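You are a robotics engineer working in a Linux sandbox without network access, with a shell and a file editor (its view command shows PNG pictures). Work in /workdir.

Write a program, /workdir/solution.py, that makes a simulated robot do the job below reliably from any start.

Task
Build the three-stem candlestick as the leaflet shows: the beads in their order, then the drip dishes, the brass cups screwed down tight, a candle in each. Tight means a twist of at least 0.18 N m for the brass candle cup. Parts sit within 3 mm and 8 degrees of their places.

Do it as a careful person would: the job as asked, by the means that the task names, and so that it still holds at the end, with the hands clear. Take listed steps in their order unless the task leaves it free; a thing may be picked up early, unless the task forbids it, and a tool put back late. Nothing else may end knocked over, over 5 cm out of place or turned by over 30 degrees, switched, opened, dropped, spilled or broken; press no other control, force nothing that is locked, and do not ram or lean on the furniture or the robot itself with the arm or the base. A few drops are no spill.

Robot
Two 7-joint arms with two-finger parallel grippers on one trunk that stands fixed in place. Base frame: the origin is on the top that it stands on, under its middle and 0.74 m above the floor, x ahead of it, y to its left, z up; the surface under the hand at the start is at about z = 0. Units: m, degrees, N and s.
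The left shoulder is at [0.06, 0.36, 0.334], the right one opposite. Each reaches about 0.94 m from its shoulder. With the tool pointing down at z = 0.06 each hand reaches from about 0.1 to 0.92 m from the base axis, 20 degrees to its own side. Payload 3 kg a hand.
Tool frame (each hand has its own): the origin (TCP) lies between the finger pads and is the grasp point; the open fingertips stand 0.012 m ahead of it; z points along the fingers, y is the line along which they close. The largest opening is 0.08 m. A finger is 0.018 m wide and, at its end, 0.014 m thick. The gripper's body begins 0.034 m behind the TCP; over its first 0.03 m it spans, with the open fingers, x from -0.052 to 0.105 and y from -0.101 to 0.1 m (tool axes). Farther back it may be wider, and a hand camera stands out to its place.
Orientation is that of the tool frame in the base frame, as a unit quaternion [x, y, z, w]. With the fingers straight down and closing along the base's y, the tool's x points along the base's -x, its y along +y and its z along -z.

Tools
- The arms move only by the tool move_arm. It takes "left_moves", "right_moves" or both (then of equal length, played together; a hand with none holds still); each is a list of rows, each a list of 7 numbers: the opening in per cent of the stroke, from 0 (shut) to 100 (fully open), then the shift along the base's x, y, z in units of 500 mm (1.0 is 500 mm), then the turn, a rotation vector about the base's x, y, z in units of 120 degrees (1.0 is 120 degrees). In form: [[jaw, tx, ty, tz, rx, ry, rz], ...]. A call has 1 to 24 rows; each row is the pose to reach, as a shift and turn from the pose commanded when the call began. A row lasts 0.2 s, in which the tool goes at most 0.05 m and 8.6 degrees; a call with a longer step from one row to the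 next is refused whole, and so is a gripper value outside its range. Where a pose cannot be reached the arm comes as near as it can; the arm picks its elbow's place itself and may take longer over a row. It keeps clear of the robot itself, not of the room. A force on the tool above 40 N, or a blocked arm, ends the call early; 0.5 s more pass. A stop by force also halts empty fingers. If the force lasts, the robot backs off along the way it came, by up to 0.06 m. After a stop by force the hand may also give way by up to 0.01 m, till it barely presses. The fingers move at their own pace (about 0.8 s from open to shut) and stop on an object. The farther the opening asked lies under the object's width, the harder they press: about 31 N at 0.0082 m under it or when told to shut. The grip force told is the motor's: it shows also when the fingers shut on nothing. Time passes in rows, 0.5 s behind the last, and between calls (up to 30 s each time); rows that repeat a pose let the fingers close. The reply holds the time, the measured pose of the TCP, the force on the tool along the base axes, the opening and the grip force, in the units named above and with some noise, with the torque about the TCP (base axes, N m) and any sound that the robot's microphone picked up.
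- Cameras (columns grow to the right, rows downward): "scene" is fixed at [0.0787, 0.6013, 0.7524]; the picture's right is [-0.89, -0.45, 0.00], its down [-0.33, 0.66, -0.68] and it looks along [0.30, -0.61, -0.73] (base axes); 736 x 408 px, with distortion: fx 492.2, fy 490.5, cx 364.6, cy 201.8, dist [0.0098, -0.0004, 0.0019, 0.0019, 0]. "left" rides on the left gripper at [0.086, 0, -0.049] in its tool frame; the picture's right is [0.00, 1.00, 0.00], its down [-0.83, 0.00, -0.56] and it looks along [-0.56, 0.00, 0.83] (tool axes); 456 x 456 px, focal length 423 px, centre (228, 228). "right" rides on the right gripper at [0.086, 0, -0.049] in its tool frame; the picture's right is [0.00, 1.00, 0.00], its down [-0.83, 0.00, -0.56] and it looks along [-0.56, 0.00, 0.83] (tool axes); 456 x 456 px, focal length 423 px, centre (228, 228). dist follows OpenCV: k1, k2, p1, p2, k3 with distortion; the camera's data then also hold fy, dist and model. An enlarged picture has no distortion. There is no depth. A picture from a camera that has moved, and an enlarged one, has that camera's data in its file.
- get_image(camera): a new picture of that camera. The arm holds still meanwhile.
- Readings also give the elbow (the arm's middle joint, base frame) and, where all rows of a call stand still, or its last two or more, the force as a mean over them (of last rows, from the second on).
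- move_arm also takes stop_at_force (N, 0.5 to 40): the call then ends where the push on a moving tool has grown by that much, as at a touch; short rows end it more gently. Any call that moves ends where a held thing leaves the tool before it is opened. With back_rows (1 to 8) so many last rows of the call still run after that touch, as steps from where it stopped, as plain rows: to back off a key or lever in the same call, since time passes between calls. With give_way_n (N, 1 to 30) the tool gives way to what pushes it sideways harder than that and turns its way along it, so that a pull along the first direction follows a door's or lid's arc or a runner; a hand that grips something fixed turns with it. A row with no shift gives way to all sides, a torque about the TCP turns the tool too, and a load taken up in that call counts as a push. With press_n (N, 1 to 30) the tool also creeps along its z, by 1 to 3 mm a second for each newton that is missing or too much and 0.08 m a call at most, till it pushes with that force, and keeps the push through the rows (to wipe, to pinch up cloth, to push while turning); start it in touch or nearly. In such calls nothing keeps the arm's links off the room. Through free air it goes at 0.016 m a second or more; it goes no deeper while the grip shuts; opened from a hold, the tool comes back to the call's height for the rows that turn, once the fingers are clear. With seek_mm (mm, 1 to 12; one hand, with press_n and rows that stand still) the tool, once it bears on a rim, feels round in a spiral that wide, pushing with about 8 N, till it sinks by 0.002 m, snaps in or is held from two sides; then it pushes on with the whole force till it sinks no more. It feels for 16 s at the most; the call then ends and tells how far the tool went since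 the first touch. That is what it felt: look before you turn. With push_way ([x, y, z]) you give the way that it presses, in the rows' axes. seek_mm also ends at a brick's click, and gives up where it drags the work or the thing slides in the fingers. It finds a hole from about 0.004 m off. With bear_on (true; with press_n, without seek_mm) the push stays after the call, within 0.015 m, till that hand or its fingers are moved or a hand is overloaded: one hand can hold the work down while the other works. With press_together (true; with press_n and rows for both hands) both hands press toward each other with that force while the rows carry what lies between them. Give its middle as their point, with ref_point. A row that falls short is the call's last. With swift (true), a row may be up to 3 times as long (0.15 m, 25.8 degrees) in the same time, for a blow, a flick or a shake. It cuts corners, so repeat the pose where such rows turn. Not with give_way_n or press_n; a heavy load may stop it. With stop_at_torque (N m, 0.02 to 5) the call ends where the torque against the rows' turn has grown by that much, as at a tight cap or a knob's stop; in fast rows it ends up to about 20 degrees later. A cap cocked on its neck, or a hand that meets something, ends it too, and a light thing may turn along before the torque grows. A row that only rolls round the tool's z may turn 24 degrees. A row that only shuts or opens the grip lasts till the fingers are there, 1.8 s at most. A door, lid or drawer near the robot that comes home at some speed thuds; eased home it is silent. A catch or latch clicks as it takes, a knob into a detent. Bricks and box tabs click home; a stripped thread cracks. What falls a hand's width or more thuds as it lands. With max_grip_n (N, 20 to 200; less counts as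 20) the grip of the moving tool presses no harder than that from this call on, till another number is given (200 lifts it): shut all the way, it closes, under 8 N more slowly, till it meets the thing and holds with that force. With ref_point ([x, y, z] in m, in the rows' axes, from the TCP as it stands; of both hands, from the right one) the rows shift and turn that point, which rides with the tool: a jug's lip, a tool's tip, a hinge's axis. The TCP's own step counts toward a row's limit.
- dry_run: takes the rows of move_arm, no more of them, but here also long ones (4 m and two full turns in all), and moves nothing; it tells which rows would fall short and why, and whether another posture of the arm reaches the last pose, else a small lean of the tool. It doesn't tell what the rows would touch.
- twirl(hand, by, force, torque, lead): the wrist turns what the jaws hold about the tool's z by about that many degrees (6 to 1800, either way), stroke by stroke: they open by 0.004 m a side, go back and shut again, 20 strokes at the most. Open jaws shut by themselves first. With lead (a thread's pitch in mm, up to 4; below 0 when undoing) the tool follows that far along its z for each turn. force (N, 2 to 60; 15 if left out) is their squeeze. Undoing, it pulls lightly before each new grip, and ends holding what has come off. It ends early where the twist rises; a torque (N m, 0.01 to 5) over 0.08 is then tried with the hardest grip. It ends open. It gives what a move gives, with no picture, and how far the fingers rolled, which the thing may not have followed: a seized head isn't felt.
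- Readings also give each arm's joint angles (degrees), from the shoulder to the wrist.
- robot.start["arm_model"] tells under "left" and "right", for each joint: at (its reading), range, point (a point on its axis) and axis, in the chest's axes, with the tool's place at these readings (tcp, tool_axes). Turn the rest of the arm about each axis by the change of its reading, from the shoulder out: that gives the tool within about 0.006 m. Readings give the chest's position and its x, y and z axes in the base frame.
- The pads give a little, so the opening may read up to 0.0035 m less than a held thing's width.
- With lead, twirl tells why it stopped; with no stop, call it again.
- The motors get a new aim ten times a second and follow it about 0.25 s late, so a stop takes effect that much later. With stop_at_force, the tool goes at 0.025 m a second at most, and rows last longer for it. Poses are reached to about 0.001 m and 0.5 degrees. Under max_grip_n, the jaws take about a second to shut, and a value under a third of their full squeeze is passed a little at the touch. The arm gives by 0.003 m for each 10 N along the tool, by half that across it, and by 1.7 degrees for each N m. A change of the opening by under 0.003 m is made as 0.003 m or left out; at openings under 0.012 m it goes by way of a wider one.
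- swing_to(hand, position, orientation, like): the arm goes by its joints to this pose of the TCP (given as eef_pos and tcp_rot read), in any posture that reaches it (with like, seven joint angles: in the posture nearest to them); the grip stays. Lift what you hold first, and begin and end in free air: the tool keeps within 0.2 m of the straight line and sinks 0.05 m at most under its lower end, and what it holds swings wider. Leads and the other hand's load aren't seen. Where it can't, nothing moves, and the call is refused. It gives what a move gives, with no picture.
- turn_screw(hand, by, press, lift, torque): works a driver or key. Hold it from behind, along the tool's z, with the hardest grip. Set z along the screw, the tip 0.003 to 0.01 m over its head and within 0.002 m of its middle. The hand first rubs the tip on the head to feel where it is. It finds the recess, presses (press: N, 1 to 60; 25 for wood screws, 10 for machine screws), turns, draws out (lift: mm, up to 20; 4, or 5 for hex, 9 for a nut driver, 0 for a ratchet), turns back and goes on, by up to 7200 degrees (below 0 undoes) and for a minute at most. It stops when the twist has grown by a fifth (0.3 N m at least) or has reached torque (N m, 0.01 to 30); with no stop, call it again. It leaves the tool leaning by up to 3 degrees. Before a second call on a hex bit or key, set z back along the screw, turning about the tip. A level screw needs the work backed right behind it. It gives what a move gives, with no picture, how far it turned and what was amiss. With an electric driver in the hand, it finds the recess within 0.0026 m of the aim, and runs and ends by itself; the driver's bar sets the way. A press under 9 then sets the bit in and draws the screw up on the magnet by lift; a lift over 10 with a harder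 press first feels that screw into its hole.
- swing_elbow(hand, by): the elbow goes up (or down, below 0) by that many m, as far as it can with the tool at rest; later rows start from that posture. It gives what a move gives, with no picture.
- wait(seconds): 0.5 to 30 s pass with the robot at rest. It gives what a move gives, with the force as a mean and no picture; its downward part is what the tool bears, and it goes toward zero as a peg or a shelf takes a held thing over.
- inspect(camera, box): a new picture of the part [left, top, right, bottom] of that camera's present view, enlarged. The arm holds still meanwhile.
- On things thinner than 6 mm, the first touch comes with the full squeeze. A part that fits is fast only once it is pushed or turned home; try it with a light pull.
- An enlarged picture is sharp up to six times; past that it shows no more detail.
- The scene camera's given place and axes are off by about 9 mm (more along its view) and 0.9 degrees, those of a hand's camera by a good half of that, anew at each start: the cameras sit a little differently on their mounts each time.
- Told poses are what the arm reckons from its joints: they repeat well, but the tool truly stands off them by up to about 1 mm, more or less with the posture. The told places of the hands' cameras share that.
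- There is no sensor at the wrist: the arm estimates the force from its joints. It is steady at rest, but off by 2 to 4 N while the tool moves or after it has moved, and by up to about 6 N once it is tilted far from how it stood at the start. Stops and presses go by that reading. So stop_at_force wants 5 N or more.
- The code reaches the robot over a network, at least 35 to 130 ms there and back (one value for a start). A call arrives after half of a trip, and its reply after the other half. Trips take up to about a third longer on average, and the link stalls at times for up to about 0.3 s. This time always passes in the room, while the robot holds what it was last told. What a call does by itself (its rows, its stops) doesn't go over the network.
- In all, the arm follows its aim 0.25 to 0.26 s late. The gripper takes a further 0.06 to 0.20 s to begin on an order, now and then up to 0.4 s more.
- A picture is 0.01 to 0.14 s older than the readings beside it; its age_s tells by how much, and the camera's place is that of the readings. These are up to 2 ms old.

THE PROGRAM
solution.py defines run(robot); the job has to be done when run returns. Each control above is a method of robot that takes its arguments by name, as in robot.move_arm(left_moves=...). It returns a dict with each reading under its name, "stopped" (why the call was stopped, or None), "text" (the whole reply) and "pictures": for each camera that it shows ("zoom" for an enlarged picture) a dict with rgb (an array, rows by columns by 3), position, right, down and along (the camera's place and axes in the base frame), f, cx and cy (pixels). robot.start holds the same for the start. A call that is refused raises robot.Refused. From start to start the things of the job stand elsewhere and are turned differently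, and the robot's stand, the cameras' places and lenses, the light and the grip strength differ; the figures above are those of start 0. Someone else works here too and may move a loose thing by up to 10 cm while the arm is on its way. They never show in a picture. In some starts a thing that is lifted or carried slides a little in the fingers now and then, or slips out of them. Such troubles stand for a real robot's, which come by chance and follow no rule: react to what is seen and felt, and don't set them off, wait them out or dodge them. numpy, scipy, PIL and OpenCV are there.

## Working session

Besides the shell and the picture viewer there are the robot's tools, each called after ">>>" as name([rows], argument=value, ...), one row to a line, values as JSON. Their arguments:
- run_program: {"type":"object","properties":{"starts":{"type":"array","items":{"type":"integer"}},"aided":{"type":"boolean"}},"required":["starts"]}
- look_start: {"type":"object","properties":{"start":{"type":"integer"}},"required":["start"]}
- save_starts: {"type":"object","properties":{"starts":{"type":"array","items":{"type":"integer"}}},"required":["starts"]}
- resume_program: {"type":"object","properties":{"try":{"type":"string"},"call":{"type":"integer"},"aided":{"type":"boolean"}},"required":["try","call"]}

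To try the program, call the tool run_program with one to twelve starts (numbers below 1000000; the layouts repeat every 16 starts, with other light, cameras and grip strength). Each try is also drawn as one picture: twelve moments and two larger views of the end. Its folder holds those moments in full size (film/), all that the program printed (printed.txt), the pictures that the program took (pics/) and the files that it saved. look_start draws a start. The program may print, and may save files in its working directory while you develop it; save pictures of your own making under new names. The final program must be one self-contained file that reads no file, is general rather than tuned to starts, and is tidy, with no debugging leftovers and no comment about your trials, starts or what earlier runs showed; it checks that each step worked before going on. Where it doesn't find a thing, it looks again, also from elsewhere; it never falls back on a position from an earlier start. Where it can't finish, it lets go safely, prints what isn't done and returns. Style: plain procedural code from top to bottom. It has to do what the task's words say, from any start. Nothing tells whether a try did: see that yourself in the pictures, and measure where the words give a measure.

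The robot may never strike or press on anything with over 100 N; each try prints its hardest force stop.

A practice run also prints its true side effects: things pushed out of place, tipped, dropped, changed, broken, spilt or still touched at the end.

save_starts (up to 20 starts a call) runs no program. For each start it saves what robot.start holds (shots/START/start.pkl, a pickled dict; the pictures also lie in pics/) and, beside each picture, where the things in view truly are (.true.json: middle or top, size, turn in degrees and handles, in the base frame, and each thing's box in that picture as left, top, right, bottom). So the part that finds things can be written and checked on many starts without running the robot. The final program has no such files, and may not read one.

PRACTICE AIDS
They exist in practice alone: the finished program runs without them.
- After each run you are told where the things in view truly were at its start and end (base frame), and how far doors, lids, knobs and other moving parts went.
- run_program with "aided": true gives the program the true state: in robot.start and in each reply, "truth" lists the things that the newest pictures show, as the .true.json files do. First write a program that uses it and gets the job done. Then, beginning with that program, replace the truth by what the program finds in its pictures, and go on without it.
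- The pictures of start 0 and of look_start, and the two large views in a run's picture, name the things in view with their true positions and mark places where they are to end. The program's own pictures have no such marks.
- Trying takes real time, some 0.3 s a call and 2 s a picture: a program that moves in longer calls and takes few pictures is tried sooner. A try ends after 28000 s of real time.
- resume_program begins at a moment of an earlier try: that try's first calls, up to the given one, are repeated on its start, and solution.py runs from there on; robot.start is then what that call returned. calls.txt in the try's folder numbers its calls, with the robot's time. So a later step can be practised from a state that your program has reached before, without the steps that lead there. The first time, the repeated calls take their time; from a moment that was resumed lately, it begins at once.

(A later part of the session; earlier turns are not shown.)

View /workdir/view/a.png

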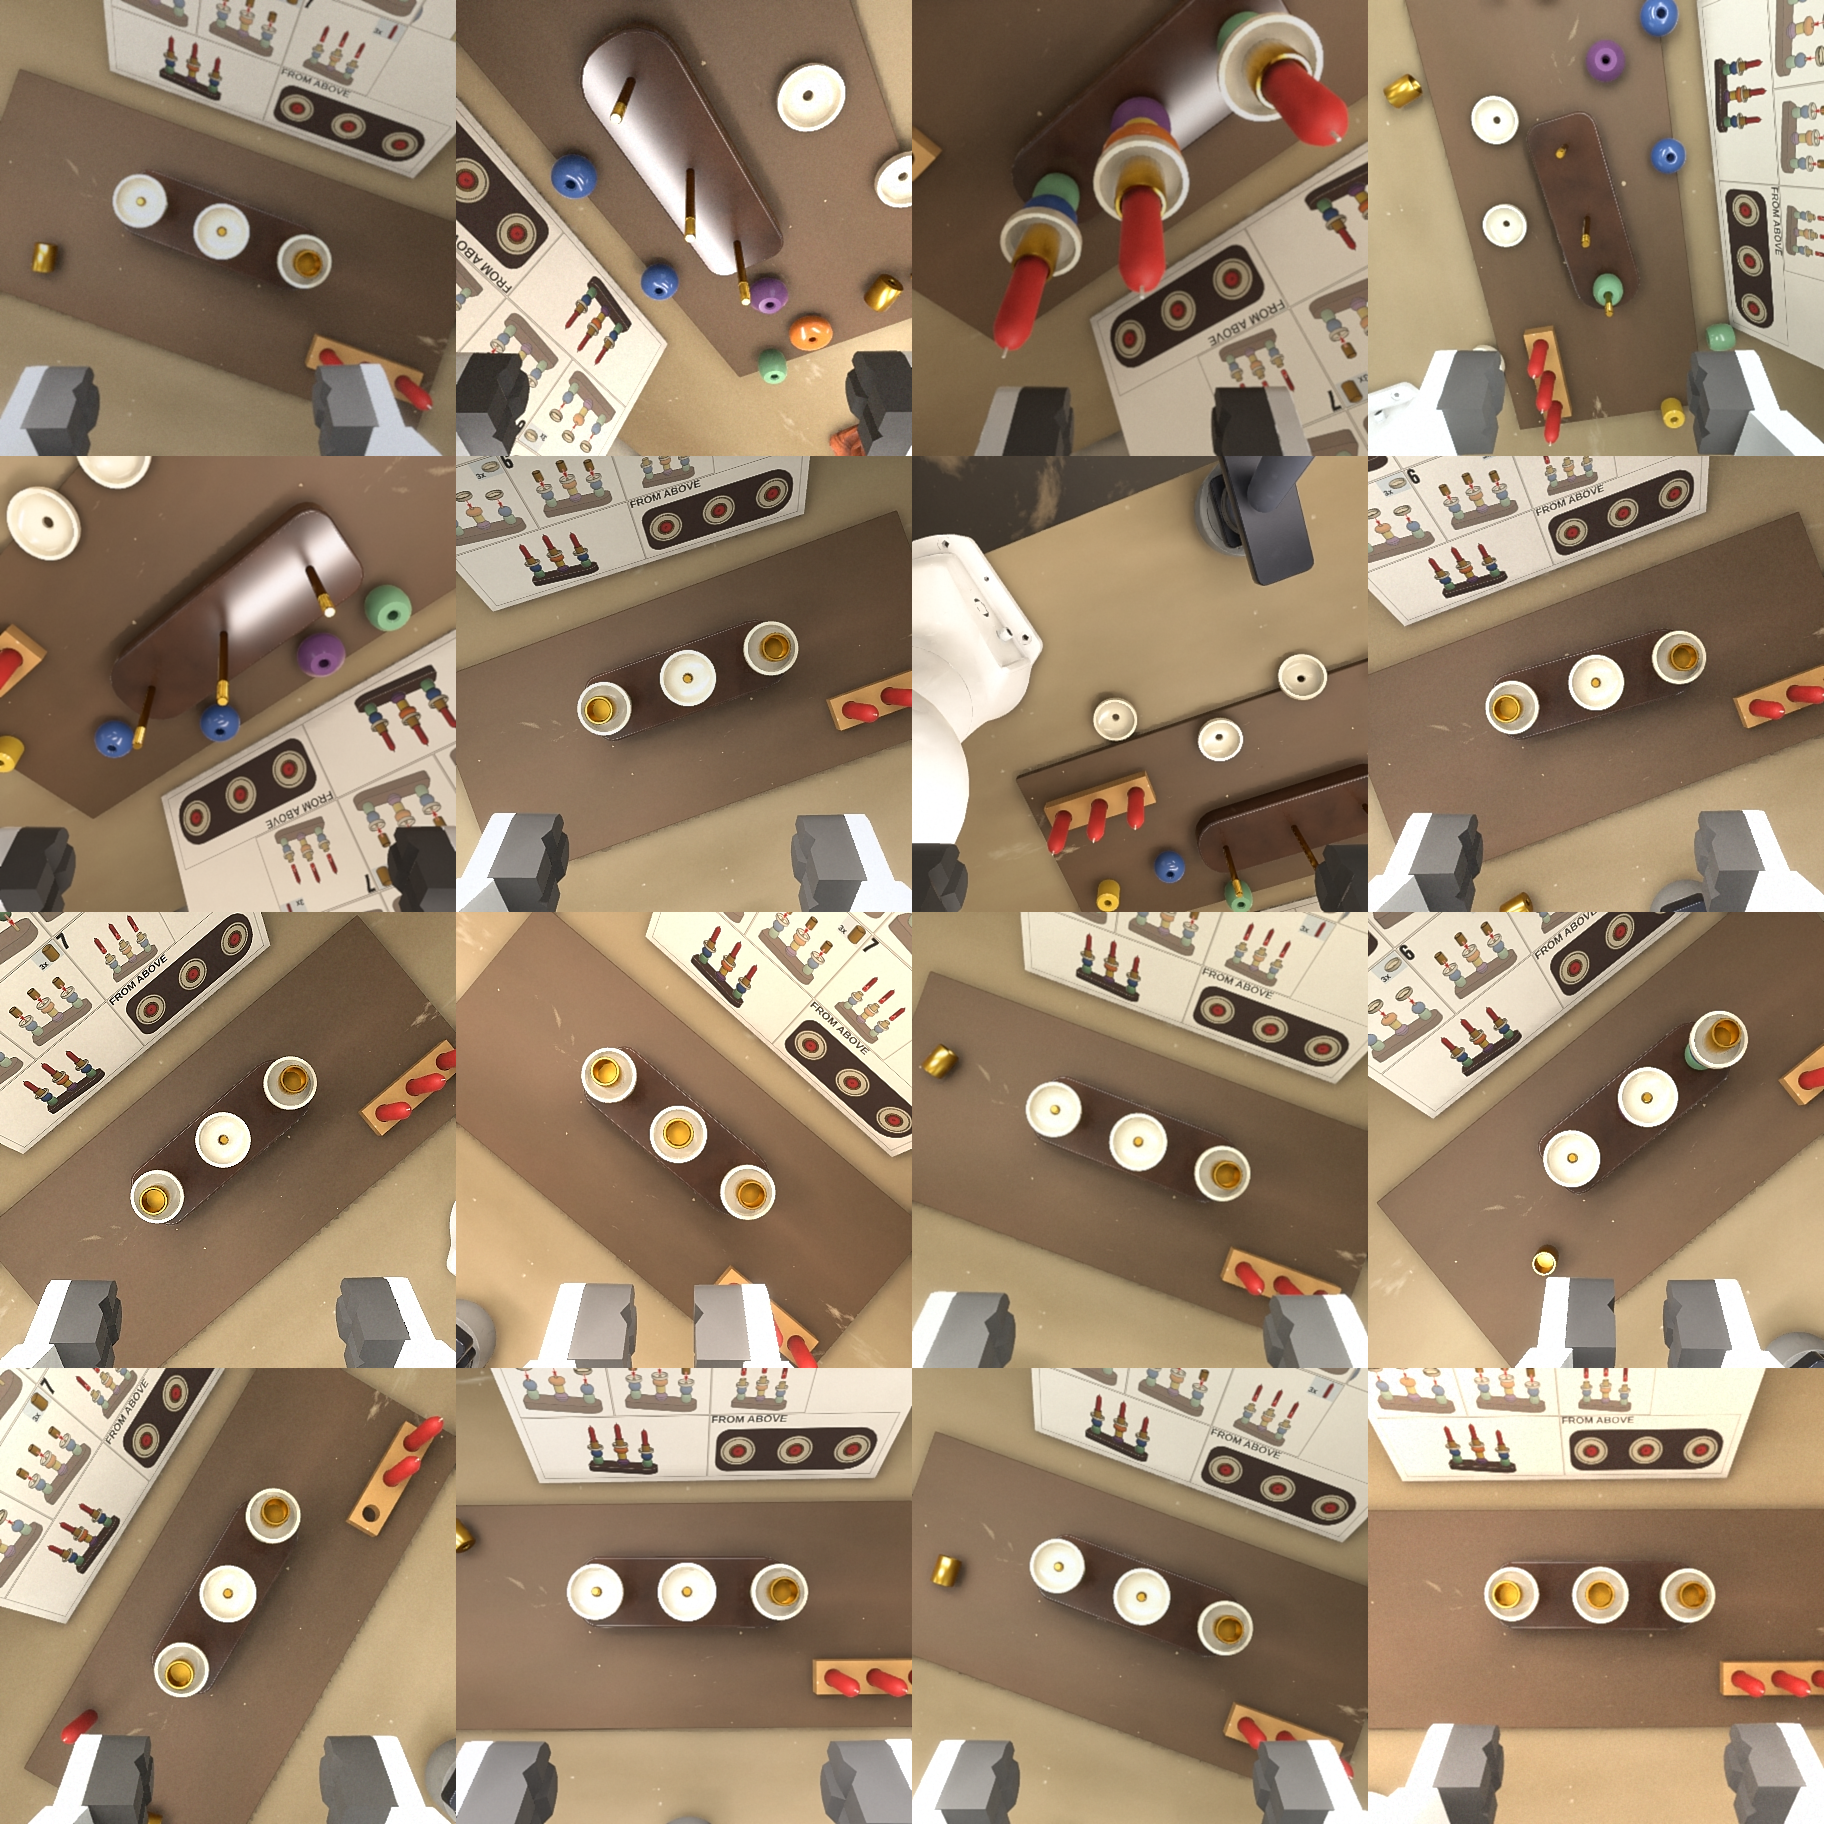

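>>> run_program(starts=[80,81,82,84,85,86,88,89,90,91,92,93])

```text
start 80: the program ran to its end; ended at 1737 s after 1024 calls; force stops 1, the hardest at 40 N; side effects: none; picture: runs/054_start80/film.png
truly, at the start (base frame, m): green barrel bead middle [0.434, 0.318, 0.029], turned -92.0 degrees; blue round bead middle [0.467, 0.07, 0.028], turned 14.0 degrees; drip dish middle [0.275, 0.049, 0.02], turned 88.0 degrees; purple spindle bead middle [0.361, 0.172, 0.028], turned 43.0 degrees; yellow drum bead middle [0.367, -0.29, 0.027], turned -1.0 degrees; orange disc bead middle [0.368, 0.26, 0.023], turned -157.0 degrees; drip dish middle [0.196, 0.159, 0.012], turned -102.0 degrees; green barrel bead middle [0.472, -0.106, 0.029], turned -157.0 degrees; blue round bead middle [0.489, 0.162, 0.028], turned 164.0 degrees; drip dish middle [0.246, -0.119, 0.02], turned -80.0 degrees; red candle middle [0.28, -0.175, 0.053], turned -90.0 degrees; red candle middle [0.28, -0.225, 0.053], turned -90.0 degrees; red candle middle [0.28, -0.275, 0.053], turned -90.0 degrees; brass candle cup middle [0.293, 0.155, 0.026], turned 0.0 degrees; brass candle cup middle [0.278, 0.204, 0.026], turned -4.0 degrees; brass candle cup middle [0.189, 0.288, 0.014], turned 58.0 degrees
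truly, at the end (base frame, m): green barrel bead middle [0.387, 0.09, 0.059], turned 166.0 degrees; blue round bead middle [0.384, -0.091, 0.092], turned -127.0 degrees; drip dish middle [0.388, 0.089, 0.116], turned 67.0 degrees; purple spindle bead middle [0.385, -0.001, 0.058], turned 33.0 degrees; yellow drum bead middle [0.385, 0.0, 0.089], turned 128.0 degrees; orange disc bead middle [0.385, 0.0, 0.115], turned 72.0 degrees; drip dish middle [0.385, 0.0, 0.134], turned 135.0 degrees; green barrel bead middle [0.384, -0.09, 0.059], turned -128.0 degrees; blue round bead middle [0.387, 0.09, 0.092], turned -167.0 degrees; drip dish middle [0.385, -0.091, 0.116], turned 79.0 degrees; red candle middle [0.384, -0.091, 0.169], turned -51.0 degrees; red candle middle [0.387, 0.089, 0.169], turned -121.0 degrees; red candle middle [0.386, -0.001, 0.187], turned 20.0 degrees; brass candle cup middle [0.387, 0.09, 0.131], turned -107.0 degrees; brass candle cup middle [0.384, -0.09, 0.131], turned -49.0 degrees; brass candle cup middle [0.385, 0.0, 0.149], turned 70.0 degrees
green for stem 3: the green part is not where it was
cup for stem 2: the left arm was stopped on its way: stopped (left hand): the force on the tool passed its limit at 40 N (the readings are from after the stop); the commanded pose is now the measured one

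start 81: the program ran to its end; ended at 1620 s after 970 calls; force stops 0; side effects: none; picture: runs/054_start81/film.png
truly, at the start (base frame, m): green barrel bead middle [0.438, 0.246, 0.029], turned 26.0 degrees; blue round bead middle [0.483, -0.094, 0.028], turned -102.0 degrees; drip dish middle [0.222, 0.067, 0.02], turned -174.0 degrees; purple spindle bead middle [0.392, 0.132, 0.028], turned -95.0 degrees; yellow drum bead middle [0.352, -0.355, 0.027], turned 81.0 degrees; orange disc bead middle [0.375, 0.22, 0.023], turned -90.0 degrees; drip dish middle [0.27, -0.05, 0.02], turned -90.0 degrees; green barrel bead middle [0.376, -0.243, 0.029], turned 7.0 degrees; blue round bead middle [0.485, 0.054, 0.028], turned -79.0 degrees; drip dish middle [0.217, -0.157, 0.02], turned 162.0 degrees; red candle middle [0.28, -0.225, 0.053], turned -90.0 degrees; red candle middle [0.28, -0.275, 0.053], turned -90.0 degrees; red candle middle [0.28, -0.325, 0.053], turned -90.0 degrees; brass candle cup middle [0.171, 0.13, 0.014], turned 68.0 degrees; brass candle cup middle [0.281, 0.195, 0.026], turned -138.0 degrees; brass candle cup middle [0.23, 0.202, 0.026], turned 178.0 degrees
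truly, at the end (base frame, m): green barrel bead middle [0.384, 0.039, 0.059], turned 36.0 degrees; blue round bead middle [0.384, -0.14, 0.092], turned 38.0 degrees; drip dish middle [0.384, 0.04, 0.116], turned 137.0 degrees; purple spindle bead middle [0.384, -0.05, 0.058], turned -44.0 degrees; yellow drum bead middle [0.383, -0.05, 0.089], turned -178.0 degrees; orange disc bead middle [0.384, -0.051, 0.115], turned -60.0 degrees; drip dish middle [0.384, -0.141, 0.116], turned -90.0 degrees; green barrel bead middle [0.384, -0.141, 0.059], turned 107.0 degrees; blue round bead middle [0.384, 0.04, 0.092], turned 70.0 degrees; drip dish middle [0.383, -0.051, 0.134], turned 153.0 degrees; red candle middle [0.384, -0.141, 0.169], turned -50.0 degrees; red candle middle [0.384, 0.04, 0.169], turned -80.0 degrees; red candle middle [0.384, -0.05, 0.187], turned -80.0 degrees; brass candle cup middle [0.384, -0.14, 0.131], turned 150.0 degrees; brass candle cup middle [0.384, 0.04, 0.131], turned -168.0 degrees; brass candle cup middle [0.384, -0.05, 0.149], turned 21.0 degrees
purple for stem 2: the purple part is not where it was
dish for stem 3: the right arm was stopped on its way: stopped (right hand): the held thing left the tool; the commanded pose is now the measured one

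start 82: the program ran to its end; ended at 1844 s after 1042 calls; force stops 0; side effects: none; picture: runs/054_start82/film.png
truly, at the start (base frame, m): green barrel bead middle [0.485, 0.258, 0.029], turned 21.0 degrees; blue round bead middle [0.483, -0.131, 0.028], turned -158.0 degrees; drip dish middle [0.217, 0.094, 0.02], turned 36.0 degrees; purple spindle bead middle [0.385, 0.178, 0.028], turned -118.0 degrees; yellow drum bead middle [0.415, -0.313, 0.027], turned -163.0 degrees; orange disc bead middle [0.374, 0.31, 0.023], turned -173.0 degrees; drip dish middle [0.236, 0.0, 0.02], turned -113.0 degrees; green barrel bead middle [0.518, -0.024, 0.018], turned 90.0 degrees; blue round bead middle [0.527, 0.164, 0.02], turned -55.0 degrees; drip dish middle [0.172, -0.174, 0.008], turned 127.0 degrees; red candle middle [0.28, -0.175, 0.053], turned -90.0 degrees; red candle middle [0.28, -0.225, 0.053], turned -90.0 degrees; red candle middle [0.28, -0.275, 0.053], turned -90.0 degrees; brass candle cup middle [0.313, 0.147, 0.026], turned 32.0 degrees; brass candle cup middle [0.314, 0.356, 0.017], turned 92.0 degrees; brass candle cup middle [0.227, 0.288, 0.026], turned -6.0 degrees
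truly, at the end (base frame, m): green barrel bead middle [0.386, -0.09, 0.059], turned 51.0 degrees; blue round bead middle [0.385, -0.09, 0.092], turned 142.0 degrees; drip dish middle [0.384, 0.089, 0.116], turned -14.0 degrees; purple spindle bead middle [0.385, 0.0, 0.058], turned -77.0 degrees; yellow drum bead middle [0.385, 0.0, 0.089], turned -131.0 degrees; orange disc bead middle [0.385, -0.001, 0.115], turned -112.0 degrees; drip dish middle [0.386, -0.091, 0.116], turned -163.0 degrees; green barrel bead middle [0.385, 0.089, 0.059], turned 134.0 degrees; blue round bead middle [0.384, 0.089, 0.092], turned -14.0 degrees; drip dish middle [0.385, 0.0, 0.134], turned 167.0 degrees; red candle middle [0.385, -0.09, 0.169], turned -61.0 degrees; red candle middle [0.385, 0.09, 0.169], turned -140.0 degrees; red candle middle [0.385, 0.0, 0.187], turned 20.0 degrees; brass candle cup middle [0.384, 0.09, 0.131], turned -110.0 degrees; brass candle cup middle [0.385, -0.09, 0.131], turned 67.0 degrees; brass candle cup middle [0.385, 0.0, 0.149], turned 0.0 degrees
cup for stem 3: the cup part is not where it was

start 84: the program ran to its end; ended at 1609 s after 964 calls; force stops 0; side effects: none; picture: runs/054_start84/film.png
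truly, at the start (base frame, m): green barrel bead middle [0.49, 0.263, 0.029], turned 140.0 degrees; blue round bead middle [0.411, -0.227, 0.028], turned -78.0 degrees; drip dish middle [0.225, -0.019, 0.02], turned 131.0 degrees; purple spindle bead middle [0.466, 0.001, 0.028], turned 169.0 degrees; yellow drum bead middle [0.348, -0.338, 0.027], turned -5.0 degrees; orange disc bead middle [0.375, 0.22, 0.023], turned -90.0 degrees; drip dish middle [0.226, -0.102, 0.02], turned 76.0 degrees; green barrel bead middle [0.462, 0.072, 0.029], turned -5.0 degrees; blue round bead middle [0.467, -0.125, 0.028], turned -16.0 degrees; drip dish middle [0.193, -0.251, 0.011], turned -69.0 degrees; red candle middle [0.28, -0.225, 0.053], turned -90.0 degrees; red candle middle [0.28, -0.275, 0.053], turned -90.0 degrees; red candle middle [0.28, -0.325, 0.053], turned -90.0 degrees; brass candle cup middle [0.228, 0.062, 0.026], turned -5.0 degrees; brass candle cup middle [0.221, 0.15, 0.026], turned -3.0 degrees; brass candle cup middle [0.188, 0.255, 0.014], turned 104.0 degrees
truly, at the end (base frame, m): green barrel bead middle [0.386, 0.04, 0.059], turned 2.0 degrees; blue round bead middle [0.385, 0.04, 0.092], turned 172.0 degrees; drip dish middle [0.386, 0.04, 0.116], turned 130.0 degrees; purple spindle bead middle [0.384, -0.05, 0.058], turned 64.0 degrees; yellow drum bead middle [0.384, -0.049, 0.089], turned 125.0 degrees; orange disc bead middle [0.384, -0.05, 0.115], turned -60.0 degrees; drip dish middle [0.384, -0.139, 0.116], turned 165.0 degrees; green barrel bead middle [0.384, -0.139, 0.059], turned 75.0 degrees; blue round bead middle [0.384, -0.139, 0.092], turned 143.0 degrees; drip dish middle [0.385, -0.05, 0.134], turned -68.0 degrees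; red candle middle [0.383, -0.139, 0.169], turned -60.0 degrees; red candle middle [0.385, 0.04, 0.169], turned -110.0 degrees; red candle middle [0.384, -0.049, 0.187], turned -160.0 degrees; brass candle cup middle [0.383, -0.14, 0.131], turned 39.0 degrees; brass candle cup middle [0.385, 0.04, 0.131], turned 41.0 degrees; brass candle cup middle [0.384, -0.05, 0.149], turned -1.0 degrees
green for stem 3: stopped while lifting a part: stopped in row 5 (left hand): the held thing left the tool; the commanded pose is now the measured one

start 85: the program ran to its end; ended at 1643 s after 969 calls; force stops 0; side effects: none; picture: runs/054_start85/film.png
truly, at the start (base frame, m): green barrel bead middle [0.45, 0.22, 0.029], turned -90.0 degrees; blue round bead middle [0.414, -0.227, 0.028], turned 9.0 degrees; drip dish middle [0.207, 0.137, 0.016], turned -64.0 degrees; purple spindle bead middle [0.348, 0.138, 0.028], turned 23.0 degrees; yellow drum bead middle [0.534, -0.366, 0.015], turned -86.0 degrees; orange disc bead middle [0.375, 0.22, 0.023], turned -90.0 degrees; drip dish middle [0.188, -0.218, 0.008], turned 129.0 degrees; green barrel bead middle [0.481, -0.134, 0.029], turned 65.0 degrees; blue round bead middle [0.487, 0.13, 0.028], turned -123.0 degrees; drip dish middle [0.268, -0.035, 0.02], turned -111.0 degrees; red candle middle [0.28, -0.225, 0.053], turned -90.0 degrees; red candle middle [0.28, -0.275, 0.053], turned -90.0 degrees; red candle middle [0.28, -0.325, 0.053], turned -90.0 degrees; brass candle cup middle [0.176, 0.066, 0.017], turned 169.0 degrees; brass candle cup middle [0.188, 0.34, 0.014], turned -68.0 degrees; brass candle cup middle [0.232, 0.222, 0.026], turned 82.0 degrees
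truly, at the end (base frame, m): green barrel bead middle [0.385, 0.045, 0.059], turned -85.0 degrees; blue round bead middle [0.369, -0.134, 0.092], turned 63.0 degrees; drip dish middle [0.377, -0.045, 0.134], turned 64.0 degrees; purple spindle bead middle [0.377, -0.045, 0.058], turned -133.0 degrees; yellow drum bead middle [0.377, -0.045, 0.089], turned 19.0 degrees; orange disc bead middle [0.377, -0.045, 0.115], turned -155.0 degrees; drip dish middle [0.386, 0.045, 0.116], turned 102.0 degrees; green barrel bead middle [0.369, -0.134, 0.059], turned 59.0 degrees; blue round bead middle [0.386, 0.045, 0.092], turned 1.0 degrees; drip dish middle [0.369, -0.134, 0.116], turned 113.0 degrees; red candle middle [0.368, -0.134, 0.169], turned -150.0 degrees; red candle middle [0.386, 0.045, 0.169], turned 10.0 degrees; red candle middle [0.377, -0.045, 0.187], turned -50.0 degrees; brass candle cup middle [0.368, -0.134, 0.131], turned 160.0 degrees; brass candle cup middle [0.377, -0.044, 0.149], turned 90.0 degrees; brass candle cup middle [0.386, 0.045, 0.131], turned 24.0 degrees
cup for stem 1: the cup part does not sit on its stem as it should

start 86: the program ran to its end; ended at 1486 s after 909 calls; force stops 0; side effects: none; picture: runs/054_start86/film.png
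truly, at the start (base frame, m): blue round bead middle [0.399, -0.221, 0.028], turned 125.0 degrees; drip dish middle [0.206, 0.013, 0.016], turned -42.0 degrees; purple spindle bead middle [0.375, 0.14, 0.028], turned -90.0 degrees; yellow drum bead middle [0.416, -0.316, 0.027], turned -171.0 degrees; orange disc bead middle [0.402, 0.216, 0.023], turned -66.0 degrees; drip dish middle [0.246, -0.102, 0.02], turned 38.0 degrees; green barrel bead middle [0.476, -0.147, 0.029], turned -93.0 degrees; blue round bead middle [0.476, 0.139, 0.028], turned -126.0 degrees; drip dish middle [0.181, -0.216, 0.008], turned 84.0 degrees; red candle middle [0.28, -0.225, 0.053], turned -90.0 degrees; red candle middle [0.28, -0.275, 0.053], turned -90.0 degrees; red candle middle [0.28, -0.325, 0.053], turned -90.0 degrees; brass candle cup middle [0.232, 0.114, 0.026], turned 144.0 degrees; brass candle cup middle [0.319, 0.182, 0.026], turned -157.0 degrees; candlestick leaflet middle [0.634, -0.079, 0.133], turned -91.0 degrees; candlestick base middle [0.385, -0.05, 0.076], turned -90.0 degrees
truly, at the end (base frame, m): green barrel bead middle [0.384, 0.04, 0.059], turned 84.0 degrees; blue round bead middle [0.387, -0.14, 0.092], turned -164.0 degrees; drip dish middle [0.385, -0.05, 0.134], turned -67.0 degrees; purple spindle bead middle [0.385, -0.05, 0.058], turned -109.0 degrees; yellow drum bead middle [0.385, -0.051, 0.089], turned 120.0 degrees; orange disc bead middle [0.385, -0.051, 0.115], turned -34.0 degrees; drip dish middle [0.386, -0.14, 0.116], turned 118.0 degrees; green barrel bead middle [0.386, -0.14, 0.059], turned -112.0 degrees; blue round bead middle [0.384, 0.04, 0.092], turned -125.0 degrees; drip dish middle [0.384, 0.041, 0.116], turned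 95.0 degrees; red candle middle [0.386, -0.14, 0.169], turned -70.0 degrees; red candle middle [0.383, 0.04, 0.169], turned -110.0 degrees; red candle middle [0.385, -0.05, 0.187], turned -160.0 degrees; brass candle cup middle [0.383, 0.04, 0.131], turned -22.0 degrees; brass candle cup middle [0.386, -0.14, 0.131], turned 109.0 degrees; brass candle cup middle [0.385, -0.05, 0.149], turned -141.0 degrees

start 88: the program ran to its end; ended at 1727 s after 998 calls; force stops 0; side effects: none; picture: runs/054_start88/film.png
truly, at the start (base frame, m): green barrel bead middle [0.452, 0.087, 0.029], turned -143.0 degrees; blue round bead middle [0.442, -0.355, 0.028], turned -86.0 degrees; drip dish middle [0.193, -0.306, 0.011], turned -180.0 degrees; purple spindle bead middle [0.49, -0.151, 0.028], turned -69.0 degrees; yellow drum bead middle [0.361, -0.398, 0.027], turned 47.0 degrees; orange disc bead middle [0.375, 0.12, 0.023], turned -90.0 degrees; drip dish middle [0.242, -0.149, 0.02], turned 140.0 degrees; green barrel bead middle [0.522, -0.23, 0.019], turned -87.0 degrees; blue round bead middle [0.48, -0.043, 0.028], turned -72.0 degrees; drip dish middle [0.27, -0.24, 0.02], turned -90.0 degrees; red candle middle [0.28, -0.325, 0.053], turned -90.0 degrees; red candle middle [0.28, -0.375, 0.053], turned -90.0 degrees; red candle middle [0.28, -0.425, 0.053], turned -90.0 degrees; brass candle cup middle [0.224, 0.01, 0.026], turned -93.0 degrees; brass candle cup middle [0.231, 0.095, 0.026], turned -118.0 degrees; brass candle cup middle [0.335, 0.219, 0.014], turned 140.0 degrees
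truly, at the end (base frame, m): green barrel bead middle [0.385, -0.24, 0.059], turned -112.0 degrees; drip dish middle [0.385, -0.15, 0.134], turned 61.0 degrees; purple spindle bead middle [0.385, -0.149, 0.058], turned -49.0 degrees; yellow drum bead middle [0.385, -0.15, 0.089], turned 68.0 degrees; orange disc bead middle [0.385, -0.15, 0.115], turned 90.0 degrees; drip dish middle [0.385, -0.06, 0.116], turned 130.0 degrees; green barrel bead middle [0.384, -0.06, 0.059], turned -8.0 degrees; blue round bead middle [0.385, -0.06, 0.092], turned -22.0 degrees; drip dish middle [0.386, -0.24, 0.116], turned -150.0 degrees; red candle middle [0.386, -0.24, 0.169], turned -59.0 degrees; red candle middle [0.384, -0.06, 0.169], turned 179.0 degrees; red candle middle [0.385, -0.15, 0.187], turned -19.0 degrees; brass candle cup middle [0.385, -0.24, 0.131], turned -57.0 degrees; brass candle cup middle [0.384, -0.06, 0.131], turned -54.0 degrees; brass candle cup middle [0.385, -0.15, 0.149], turned 166.0 degrees; orange t-shirt middle [0.364, 0.432, 0.032], its own corners (two of the hem, then the upper outer ends) [[0.359, 0.511, 0.001], [0.368, 0.439, 0.001], [0.266, 0.383, 0.001], [0.441, 0.487, 0.001]], the middle of its top edge [0.342, 0.348, 0.005], 21% lying open

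start 89: the program ran to its end; ended at 1137 s after 790 calls; force stops 0; side effects: none; picture: runs/054_start89/film.png
truly, at the start (base frame, m): green barrel bead middle [0.56, 0.254, 0.017], turned 179.0 degrees; blue round bead middle [0.359, -0.261, 0.028], turned -163.0 degrees; purple spindle bead middle [0.375, 0.14, 0.028], turned -90.0 degrees; yellow drum bead middle [0.487, -0.295, 0.027], turned -114.0 degrees; orange disc bead middle [0.375, 0.22, 0.023], turned -90.0 degrees; green barrel bead middle [0.475, -0.079, 0.029], turned -76.0 degrees; blue round bead middle [0.482, 0.084, 0.028], turned -154.0 degrees; drip dish middle [0.279, -0.073, 0.02], turned -103.0 degrees; red candle middle [0.28, -0.225, 0.053], turned -90.0 degrees; red candle middle [0.28, -0.275, 0.053], turned -90.0 degrees; red candle middle [0.28, -0.325, 0.053], turned -90.0 degrees; brass candle cup middle [0.27, 0.062, 0.026], turned -63.0 degrees; brass candle cup middle [0.326, 0.295, 0.014], turned -37.0 degrees; brass candle cup middle [0.311, 0.228, 0.026], turned 3.0 degrees; candlestick leaflet middle [0.639, -0.068, 0.133], turned -92.0 degrees; orange t-shirt middle [0.364, 0.532, 0.032], its own corners (two of the hem, then the upper outer ends) [[0.359, 0.611, 0.001], [0.369, 0.539, 0.001], [0.266, 0.482, 0.001], [0.441, 0.587, 0.001]], the middle of its top edge [0.342, 0.448, 0.005], 21% lying open
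truly, at the end (base frame, m): green barrel bead middle [0.385, 0.04, 0.059], turned 118.0 degrees; blue round bead middle [0.376, -0.754, 0.016], turned 16.0 degrees; drip dish middle [0.217, -0.179, 0.02], turned -76.0 degrees; purple spindle bead middle [0.384, -0.05, 0.058], turned -50.0 degrees; yellow drum bead middle [0.487, -0.295, 0.027], turned -114.0 degrees; orange disc bead middle [0.375, 0.22, 0.023], turned -90.0 degrees; green barrel bead middle [0.385, -0.141, 0.059], turned -126.0 degrees; blue round bead middle [0.385, -0.14, 0.092], turned 116.0 degrees; drip dish middle [0.279, -0.073, 0.02], turned -103.0 degrees; red candle middle [0.28, -0.225, 0.053], turned -90.0 degrees; red candle middle [0.28, -0.275, 0.053], turned -90.0 degrees; red candle middle [0.28, -0.325, 0.053], turned -90.0 degrees; brass candle cup middle [0.272, 0.063, 0.026], turned 23.0 degrees; brass candle cup middle [0.326, 0.295, 0.014], turned -37.0 degrees; brass candle cup middle [0.311, 0.225, 0.026], turned -87.0 degrees
blue for stem 1: the left arm was stopped on its way: stopped (left hand): the held thing left the tool; the commanded pose is now the measured one
blue for stem 3: no blue part is to be found within reach
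blue for stem 3: no blue part is to be found within reach
blue for stem 3: no blue part is to be found within reach
blue for stem 3: no blue part is to be found within reach
blue for stem 3: no blue part is to be found within reach
blue for stem 3: no blue part is to be found within reach
blue for stem 3: no blue part is to be found within reach
blue for stem 3: no blue part is to be found within reach
blue for stem 3: no blue part is to be found within reach
not done: blue on stem 3
not done: yellow on stem 2
not done: orange on stem 2
not done: dish on stem 1
not done: dish on stem 3
not done: dish on stem 2
not done: cup on stem 1
not done: cup on stem 3
not done: cup on stem 2
not done: candle on stem 1
not done: candle on stem 3
not done: candle on stem 2

start 90: the program ran to its end; ended at 1680 s after 1007 calls; force stops 0; side effects: none; picture: runs/054_start90/film.png
truly, at the start (base frame, m): green barrel bead middle [0.477, 0.234, 0.029], turned 75.0 degrees; blue round bead middle [0.52, -0.112, 0.02], turned 96.0 degrees; drip dish middle [0.247, 0.091, 0.02], turned -45.0 degrees; purple spindle bead middle [0.481, 0.017, 0.028], turned -55.0 degrees; yellow drum bead middle [0.475, -0.329, 0.027], turned 147.0 degrees; orange disc bead middle [0.38, 0.265, 0.023], turned 76.0 degrees; drip dish middle [0.228, -0.035, 0.02], turned 0.0 degrees; green barrel bead middle [0.472, -0.264, 0.029], turned -113.0 degrees; blue round bead middle [0.487, 0.144, 0.028], turned -62.0 degrees; drip dish middle [0.259, -0.164, 0.02], turned 31.0 degrees; red candle middle [0.28, -0.225, 0.053], turned -90.0 degrees; red candle middle [0.28, -0.275, 0.053], turned -90.0 degrees; red candle middle [0.28, -0.325, 0.053], turned -90.0 degrees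; brass candle cup middle [0.313, -0.096, 0.026], turned 173.0 degrees; brass candle cup middle [0.237, 0.166, 0.026], turned -27.0 degrees; candlestick leaflet middle [0.635, -0.05, 0.133], turned -90.0 degrees
truly, at the end (base frame, m): green barrel bead middle [0.386, 0.038, 0.059], turned 145.0 degrees; blue round bead middle [0.386, 0.037, 0.092], turned 160.0 degrees; drip dish middle [0.386, 0.037, 0.116], turned -36.0 degrees; purple spindle bead middle [0.385, -0.053, 0.058], turned -115.0 degrees; yellow drum bead middle [0.385, -0.052, 0.089], turned -154.0 degrees; orange disc bead middle [0.386, -0.053, 0.115], turned 166.0 degrees; drip dish middle [0.386, -0.052, 0.134], turned -40.0 degrees; green barrel bead middle [0.385, -0.143, 0.059], turned -106.0 degrees; blue round bead middle [0.385, -0.142, 0.092], turned 69.0 degrees; drip dish middle [0.385, -0.143, 0.116], turned -149.0 degrees; red candle middle [0.386, -0.143, 0.169], turned -50.0 degrees; red candle middle [0.386, 0.037, 0.169], turned -50.0 degrees; red candle middle [0.386, -0.053, 0.187], turned -160.0 degrees; brass candle cup middle [0.386, 0.037, 0.131], turned -165.0 degrees; brass candle cup middle [0.385, -0.143, 0.131], turned 122.0 degrees; brass candle cup middle [0.386, -0.053, 0.149], turned -55.0 degrees

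start 91: the program ran to its end; ended at 1717 s after 1047 calls; force stops 0; side effects: none; picture: runs/054_start91/film.png
truly, at the start (base frame, m): green barrel bead middle [0.447, 0.251, 0.029], turned 31.0 degrees; blue round bead middle [0.469, -0.101, 0.028], turned -121.0 degrees; drip dish middle [0.209, 0.04, 0.017], turned 40.0 degrees; purple spindle bead middle [0.486, 0.075, 0.028], turned -176.0 degrees; yellow drum bead middle [0.32, -0.368, 0.027], turned 178.0 degrees; orange disc bead middle [0.354, 0.221, 0.023], turned -168.0 degrees; drip dish middle [0.232, -0.095, 0.02], turned -12.0 degrees; green barrel bead middle [0.417, -0.268, 0.029], turned 49.0 degrees; blue round bead middle [0.397, 0.149, 0.028], turned 117.0 degrees; drip dish middle [0.184, -0.26, 0.008], turned 91.0 degrees; red candle middle [0.28, -0.225, 0.053], turned -90.0 degrees; red candle middle [0.28, -0.275, 0.053], turned -90.0 degrees; red candle middle [0.28, -0.325, 0.053], turned -90.0 degrees; brass candle cup middle [0.291, 0.13, 0.026], turned 137.0 degrees; brass candle cup middle [0.259, 0.184, 0.026], turned 169.0 degrees; brass candle cup middle [0.162, 0.275, 0.014], turned -17.0 degrees
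truly, at the end (base frame, m): green barrel bead middle [0.383, 0.04, 0.059], turned 1.0 degrees; blue round bead middle [0.384, -0.139, 0.092], turned -162.0 degrees; drip dish middle [0.383, 0.04, 0.116], turned 155.0 degrees; purple spindle bead middle [0.383, -0.05, 0.058], turned 155.0 degrees; yellow drum bead middle [0.384, -0.049, 0.089], turned 172.0 degrees; orange disc bead middle [0.384, -0.049, 0.115], turned -128.0 degrees; drip dish middle [0.384, -0.14, 0.116], turned 39.0 degrees; green barrel bead middle [0.384, -0.14, 0.059], turned 49.0 degrees; blue round bead middle [0.383, 0.04, 0.092], turned 104.0 degrees; drip dish middle [0.383, -0.049, 0.134], turned 129.0 degrees; red candle middle [0.384, -0.139, 0.169], turned -50.0 degrees; red candle middle [0.383, 0.041, 0.169], turned -70.0 degrees; red candle middle [0.383, -0.05, 0.187], turned -160.0 degrees; brass candle cup middle [0.383, 0.04, 0.131], turned 24.0 degrees; brass candle cup middle [0.384, -0.14, 0.131], turned -170.0 degrees; brass candle cup middle [0.384, -0.05, 0.149], turned 42.0 degrees
yellow for stem 2: the yellow part is not where it was
dish for stem 3: the left arm was stopped on its way: stopped (left hand): the held thing left the tool; the commanded pose is now the measured one

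start 92: the program ran to its end; ended at 2301 s after 1530 calls; force stops 0; side effects: candle cup on the floor; picture: runs/054_start92/film.png
truly, at the start (base frame, m): green barrel bead middle [0.442, 0.259, 0.029], turned -62.0 degrees; blue round bead middle [0.48, -0.108, 0.028], turned -116.0 degrees; drip dish middle [0.262, -0.144, 0.02], turned -155.0 degrees; purple spindle bead middle [0.375, 0.14, 0.028], turned -90.0 degrees; yellow drum bead middle [0.347, -0.321, 0.027], turned -9.0 degrees; orange disc bead middle [0.354, 0.207, 0.023], turned -96.0 degrees; drip dish middle [0.223, -0.047, 0.02], turned -172.0 degrees; green barrel bead middle [0.466, 0.03, 0.029], turned -3.0 degrees; blue round bead middle [0.487, 0.135, 0.028], turned -62.0 degrees; drip dish middle [0.197, -0.254, 0.013], turned 76.0 degrees; red candle middle [0.28, -0.225, 0.053], turned -90.0 degrees; red candle middle [0.28, -0.275, 0.053], turned -90.0 degrees; red candle middle [0.28, -0.325, 0.053], turned -90.0 degrees; brass candle cup middle [0.244, 0.079, 0.026], turned -111.0 degrees; brass candle cup middle [0.188, 0.162, 0.014], turned 174.0 degrees; brass candle cup middle [0.321, 0.266, 0.026], turned -60.0 degrees
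truly, at the end (base frame, m): green barrel bead middle [0.41, -0.029, 0.059], turned -155.0 degrees; drip dish middle [0.241, -0.09, 0.116], turned 89.0 degrees; purple spindle bead middle [0.325, -0.059, 0.058], turned 153.0 degrees; yellow drum bead middle [0.326, -0.059, 0.089], turned -37.0 degrees; orange disc bead middle [0.325, -0.059, 0.115], turned 7.0 degrees; drip dish middle [0.41, -0.029, 0.116], turned 88.0 degrees; green barrel bead middle [0.241, -0.09, 0.059], turned 22.0 degrees; blue round bead middle [0.41, -0.029, 0.092], turned -155.0 degrees; drip dish middle [0.326, -0.059, 0.134], turned 158.0 degrees; red candle middle [0.28, -0.225, 0.053], turned -90.0 degrees; red candle middle [0.28, -0.275, 0.053], turned -90.0 degrees; red candle middle [0.28, -0.325, 0.053], turned -90.0 degrees; brass candle cup middle [0.241, -0.089, 0.131], turned 17.0 degrees; brass candle cup middle [-0.117, -0.06, -0.726], turned -31.0 degrees; brass candle cup middle [0.41, -0.029, 0.131], turned -56.0 degrees
dish for stem 2: no dish part is to be found within reach
cup for stem 1: the stem is not as it was left
cup for stem 1: the left arm was stopped on its way: stopped (left hand): the held thing left the tool; the commanded pose is now the measured one
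the dish has come off stem 1
dish for stem 1: the left arm found no way
cup for stem 2: no cup part is to be found within reach
cup for stem 2: no cup part is to be found within reach
cup for stem 2: no cup part is to be found within reach
cup for stem 2: no cup part is to be found within reach
cup for stem 2: no cup part is to be found within reach
cup for stem 2: no cup part is to be found within reach
cup for stem 2: no cup part is to be found within reach
cup for stem 2: no cup part is to be found within reach
cup for stem 2: no cup part is to be found within reach
not done: cup on stem 2
not done: candle on stem 1
not done: candle on stem 3
not done: candle on stem 2

start 93: the program ran to its end; ended at 1836 s after 1103 calls; force stops 0; side effects: none; picture: runs/054_start93/film.png
truly, at the start (base frame, m): green barrel bead middle [0.4, 0.27, 0.029], turned -90.0 degrees; blue round bead middle [0.296, -0.183, 0.028], turned 147.0 degrees; drip dish middle [0.22, 0.09, 0.02], turned -90.0 degrees; purple spindle bead middle [0.325, 0.19, 0.028], turned -90.0 degrees; yellow drum bead middle [0.475, -0.278, 0.015], turned -91.0 degrees; orange disc bead middle [0.325, 0.27, 0.023], turned -90.0 degrees; drip dish middle [0.158, 0.006, 0.017], turned 106.0 degrees; green barrel bead middle [0.417, -0.045, 0.029], turned 64.0 degrees; blue round bead middle [0.421, 0.092, 0.028], turned -64.0 degrees; drip dish middle [0.131, -0.147, 0.008], turned 140.0 degrees; red candle middle [0.23, -0.175, 0.053], turned -90.0 degrees; red candle middle [0.23, -0.225, 0.053], turned -90.0 degrees; red candle middle [0.23, -0.275, 0.053], turned -90.0 degrees; brass candle cup middle [0.087, 0.114, 0.014], turned 3.0 degrees; brass candle cup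 middle [0.044, 0.248, 0.014], turned 168.0 degrees; brass candle cup middle [0.271, 0.267, 0.026], turned -160.0 degrees
truly, at the end (base frame, m): green barrel bead middle [0.335, 0.089, 0.059], turned -150.0 degrees; blue round bead middle [0.334, -0.091, 0.092], turned -113.0 degrees; drip dish middle [0.335, 0.09, 0.116], turned -59.0 degrees; purple spindle bead middle [0.335, 0.0, 0.058], turned -60.0 degrees; orange disc bead middle [0.335, -0.001, 0.115], turned -90.0 degrees; drip dish middle [0.335, 0.0, 0.134], turned 179.0 degrees; green barrel bead middle [0.334, -0.091, 0.059], turned 24.0 degrees; blue round bead middle [0.335, 0.089, 0.092], turned -125.0 degrees; drip dish middle [0.334, -0.091, 0.116], turned -71.0 degrees; red candle middle [0.334, -0.091, 0.169], turned -20.0 degrees; red candle middle [0.335, 0.089, 0.169], turned 160.0 degrees; red candle middle [0.334, -0.001, 0.187], turned 160.0 degrees; brass candle cup middle [0.334, -0.091, 0.131], turned 128.0 degrees; brass candle cup middle [0.334, -0.001, 0.149], turned -34.0 degrees; brass candle cup middle [0.335, 0.089, 0.131], turned 47.0 degrees
dish for stem 3: the dish part is not where it was
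```

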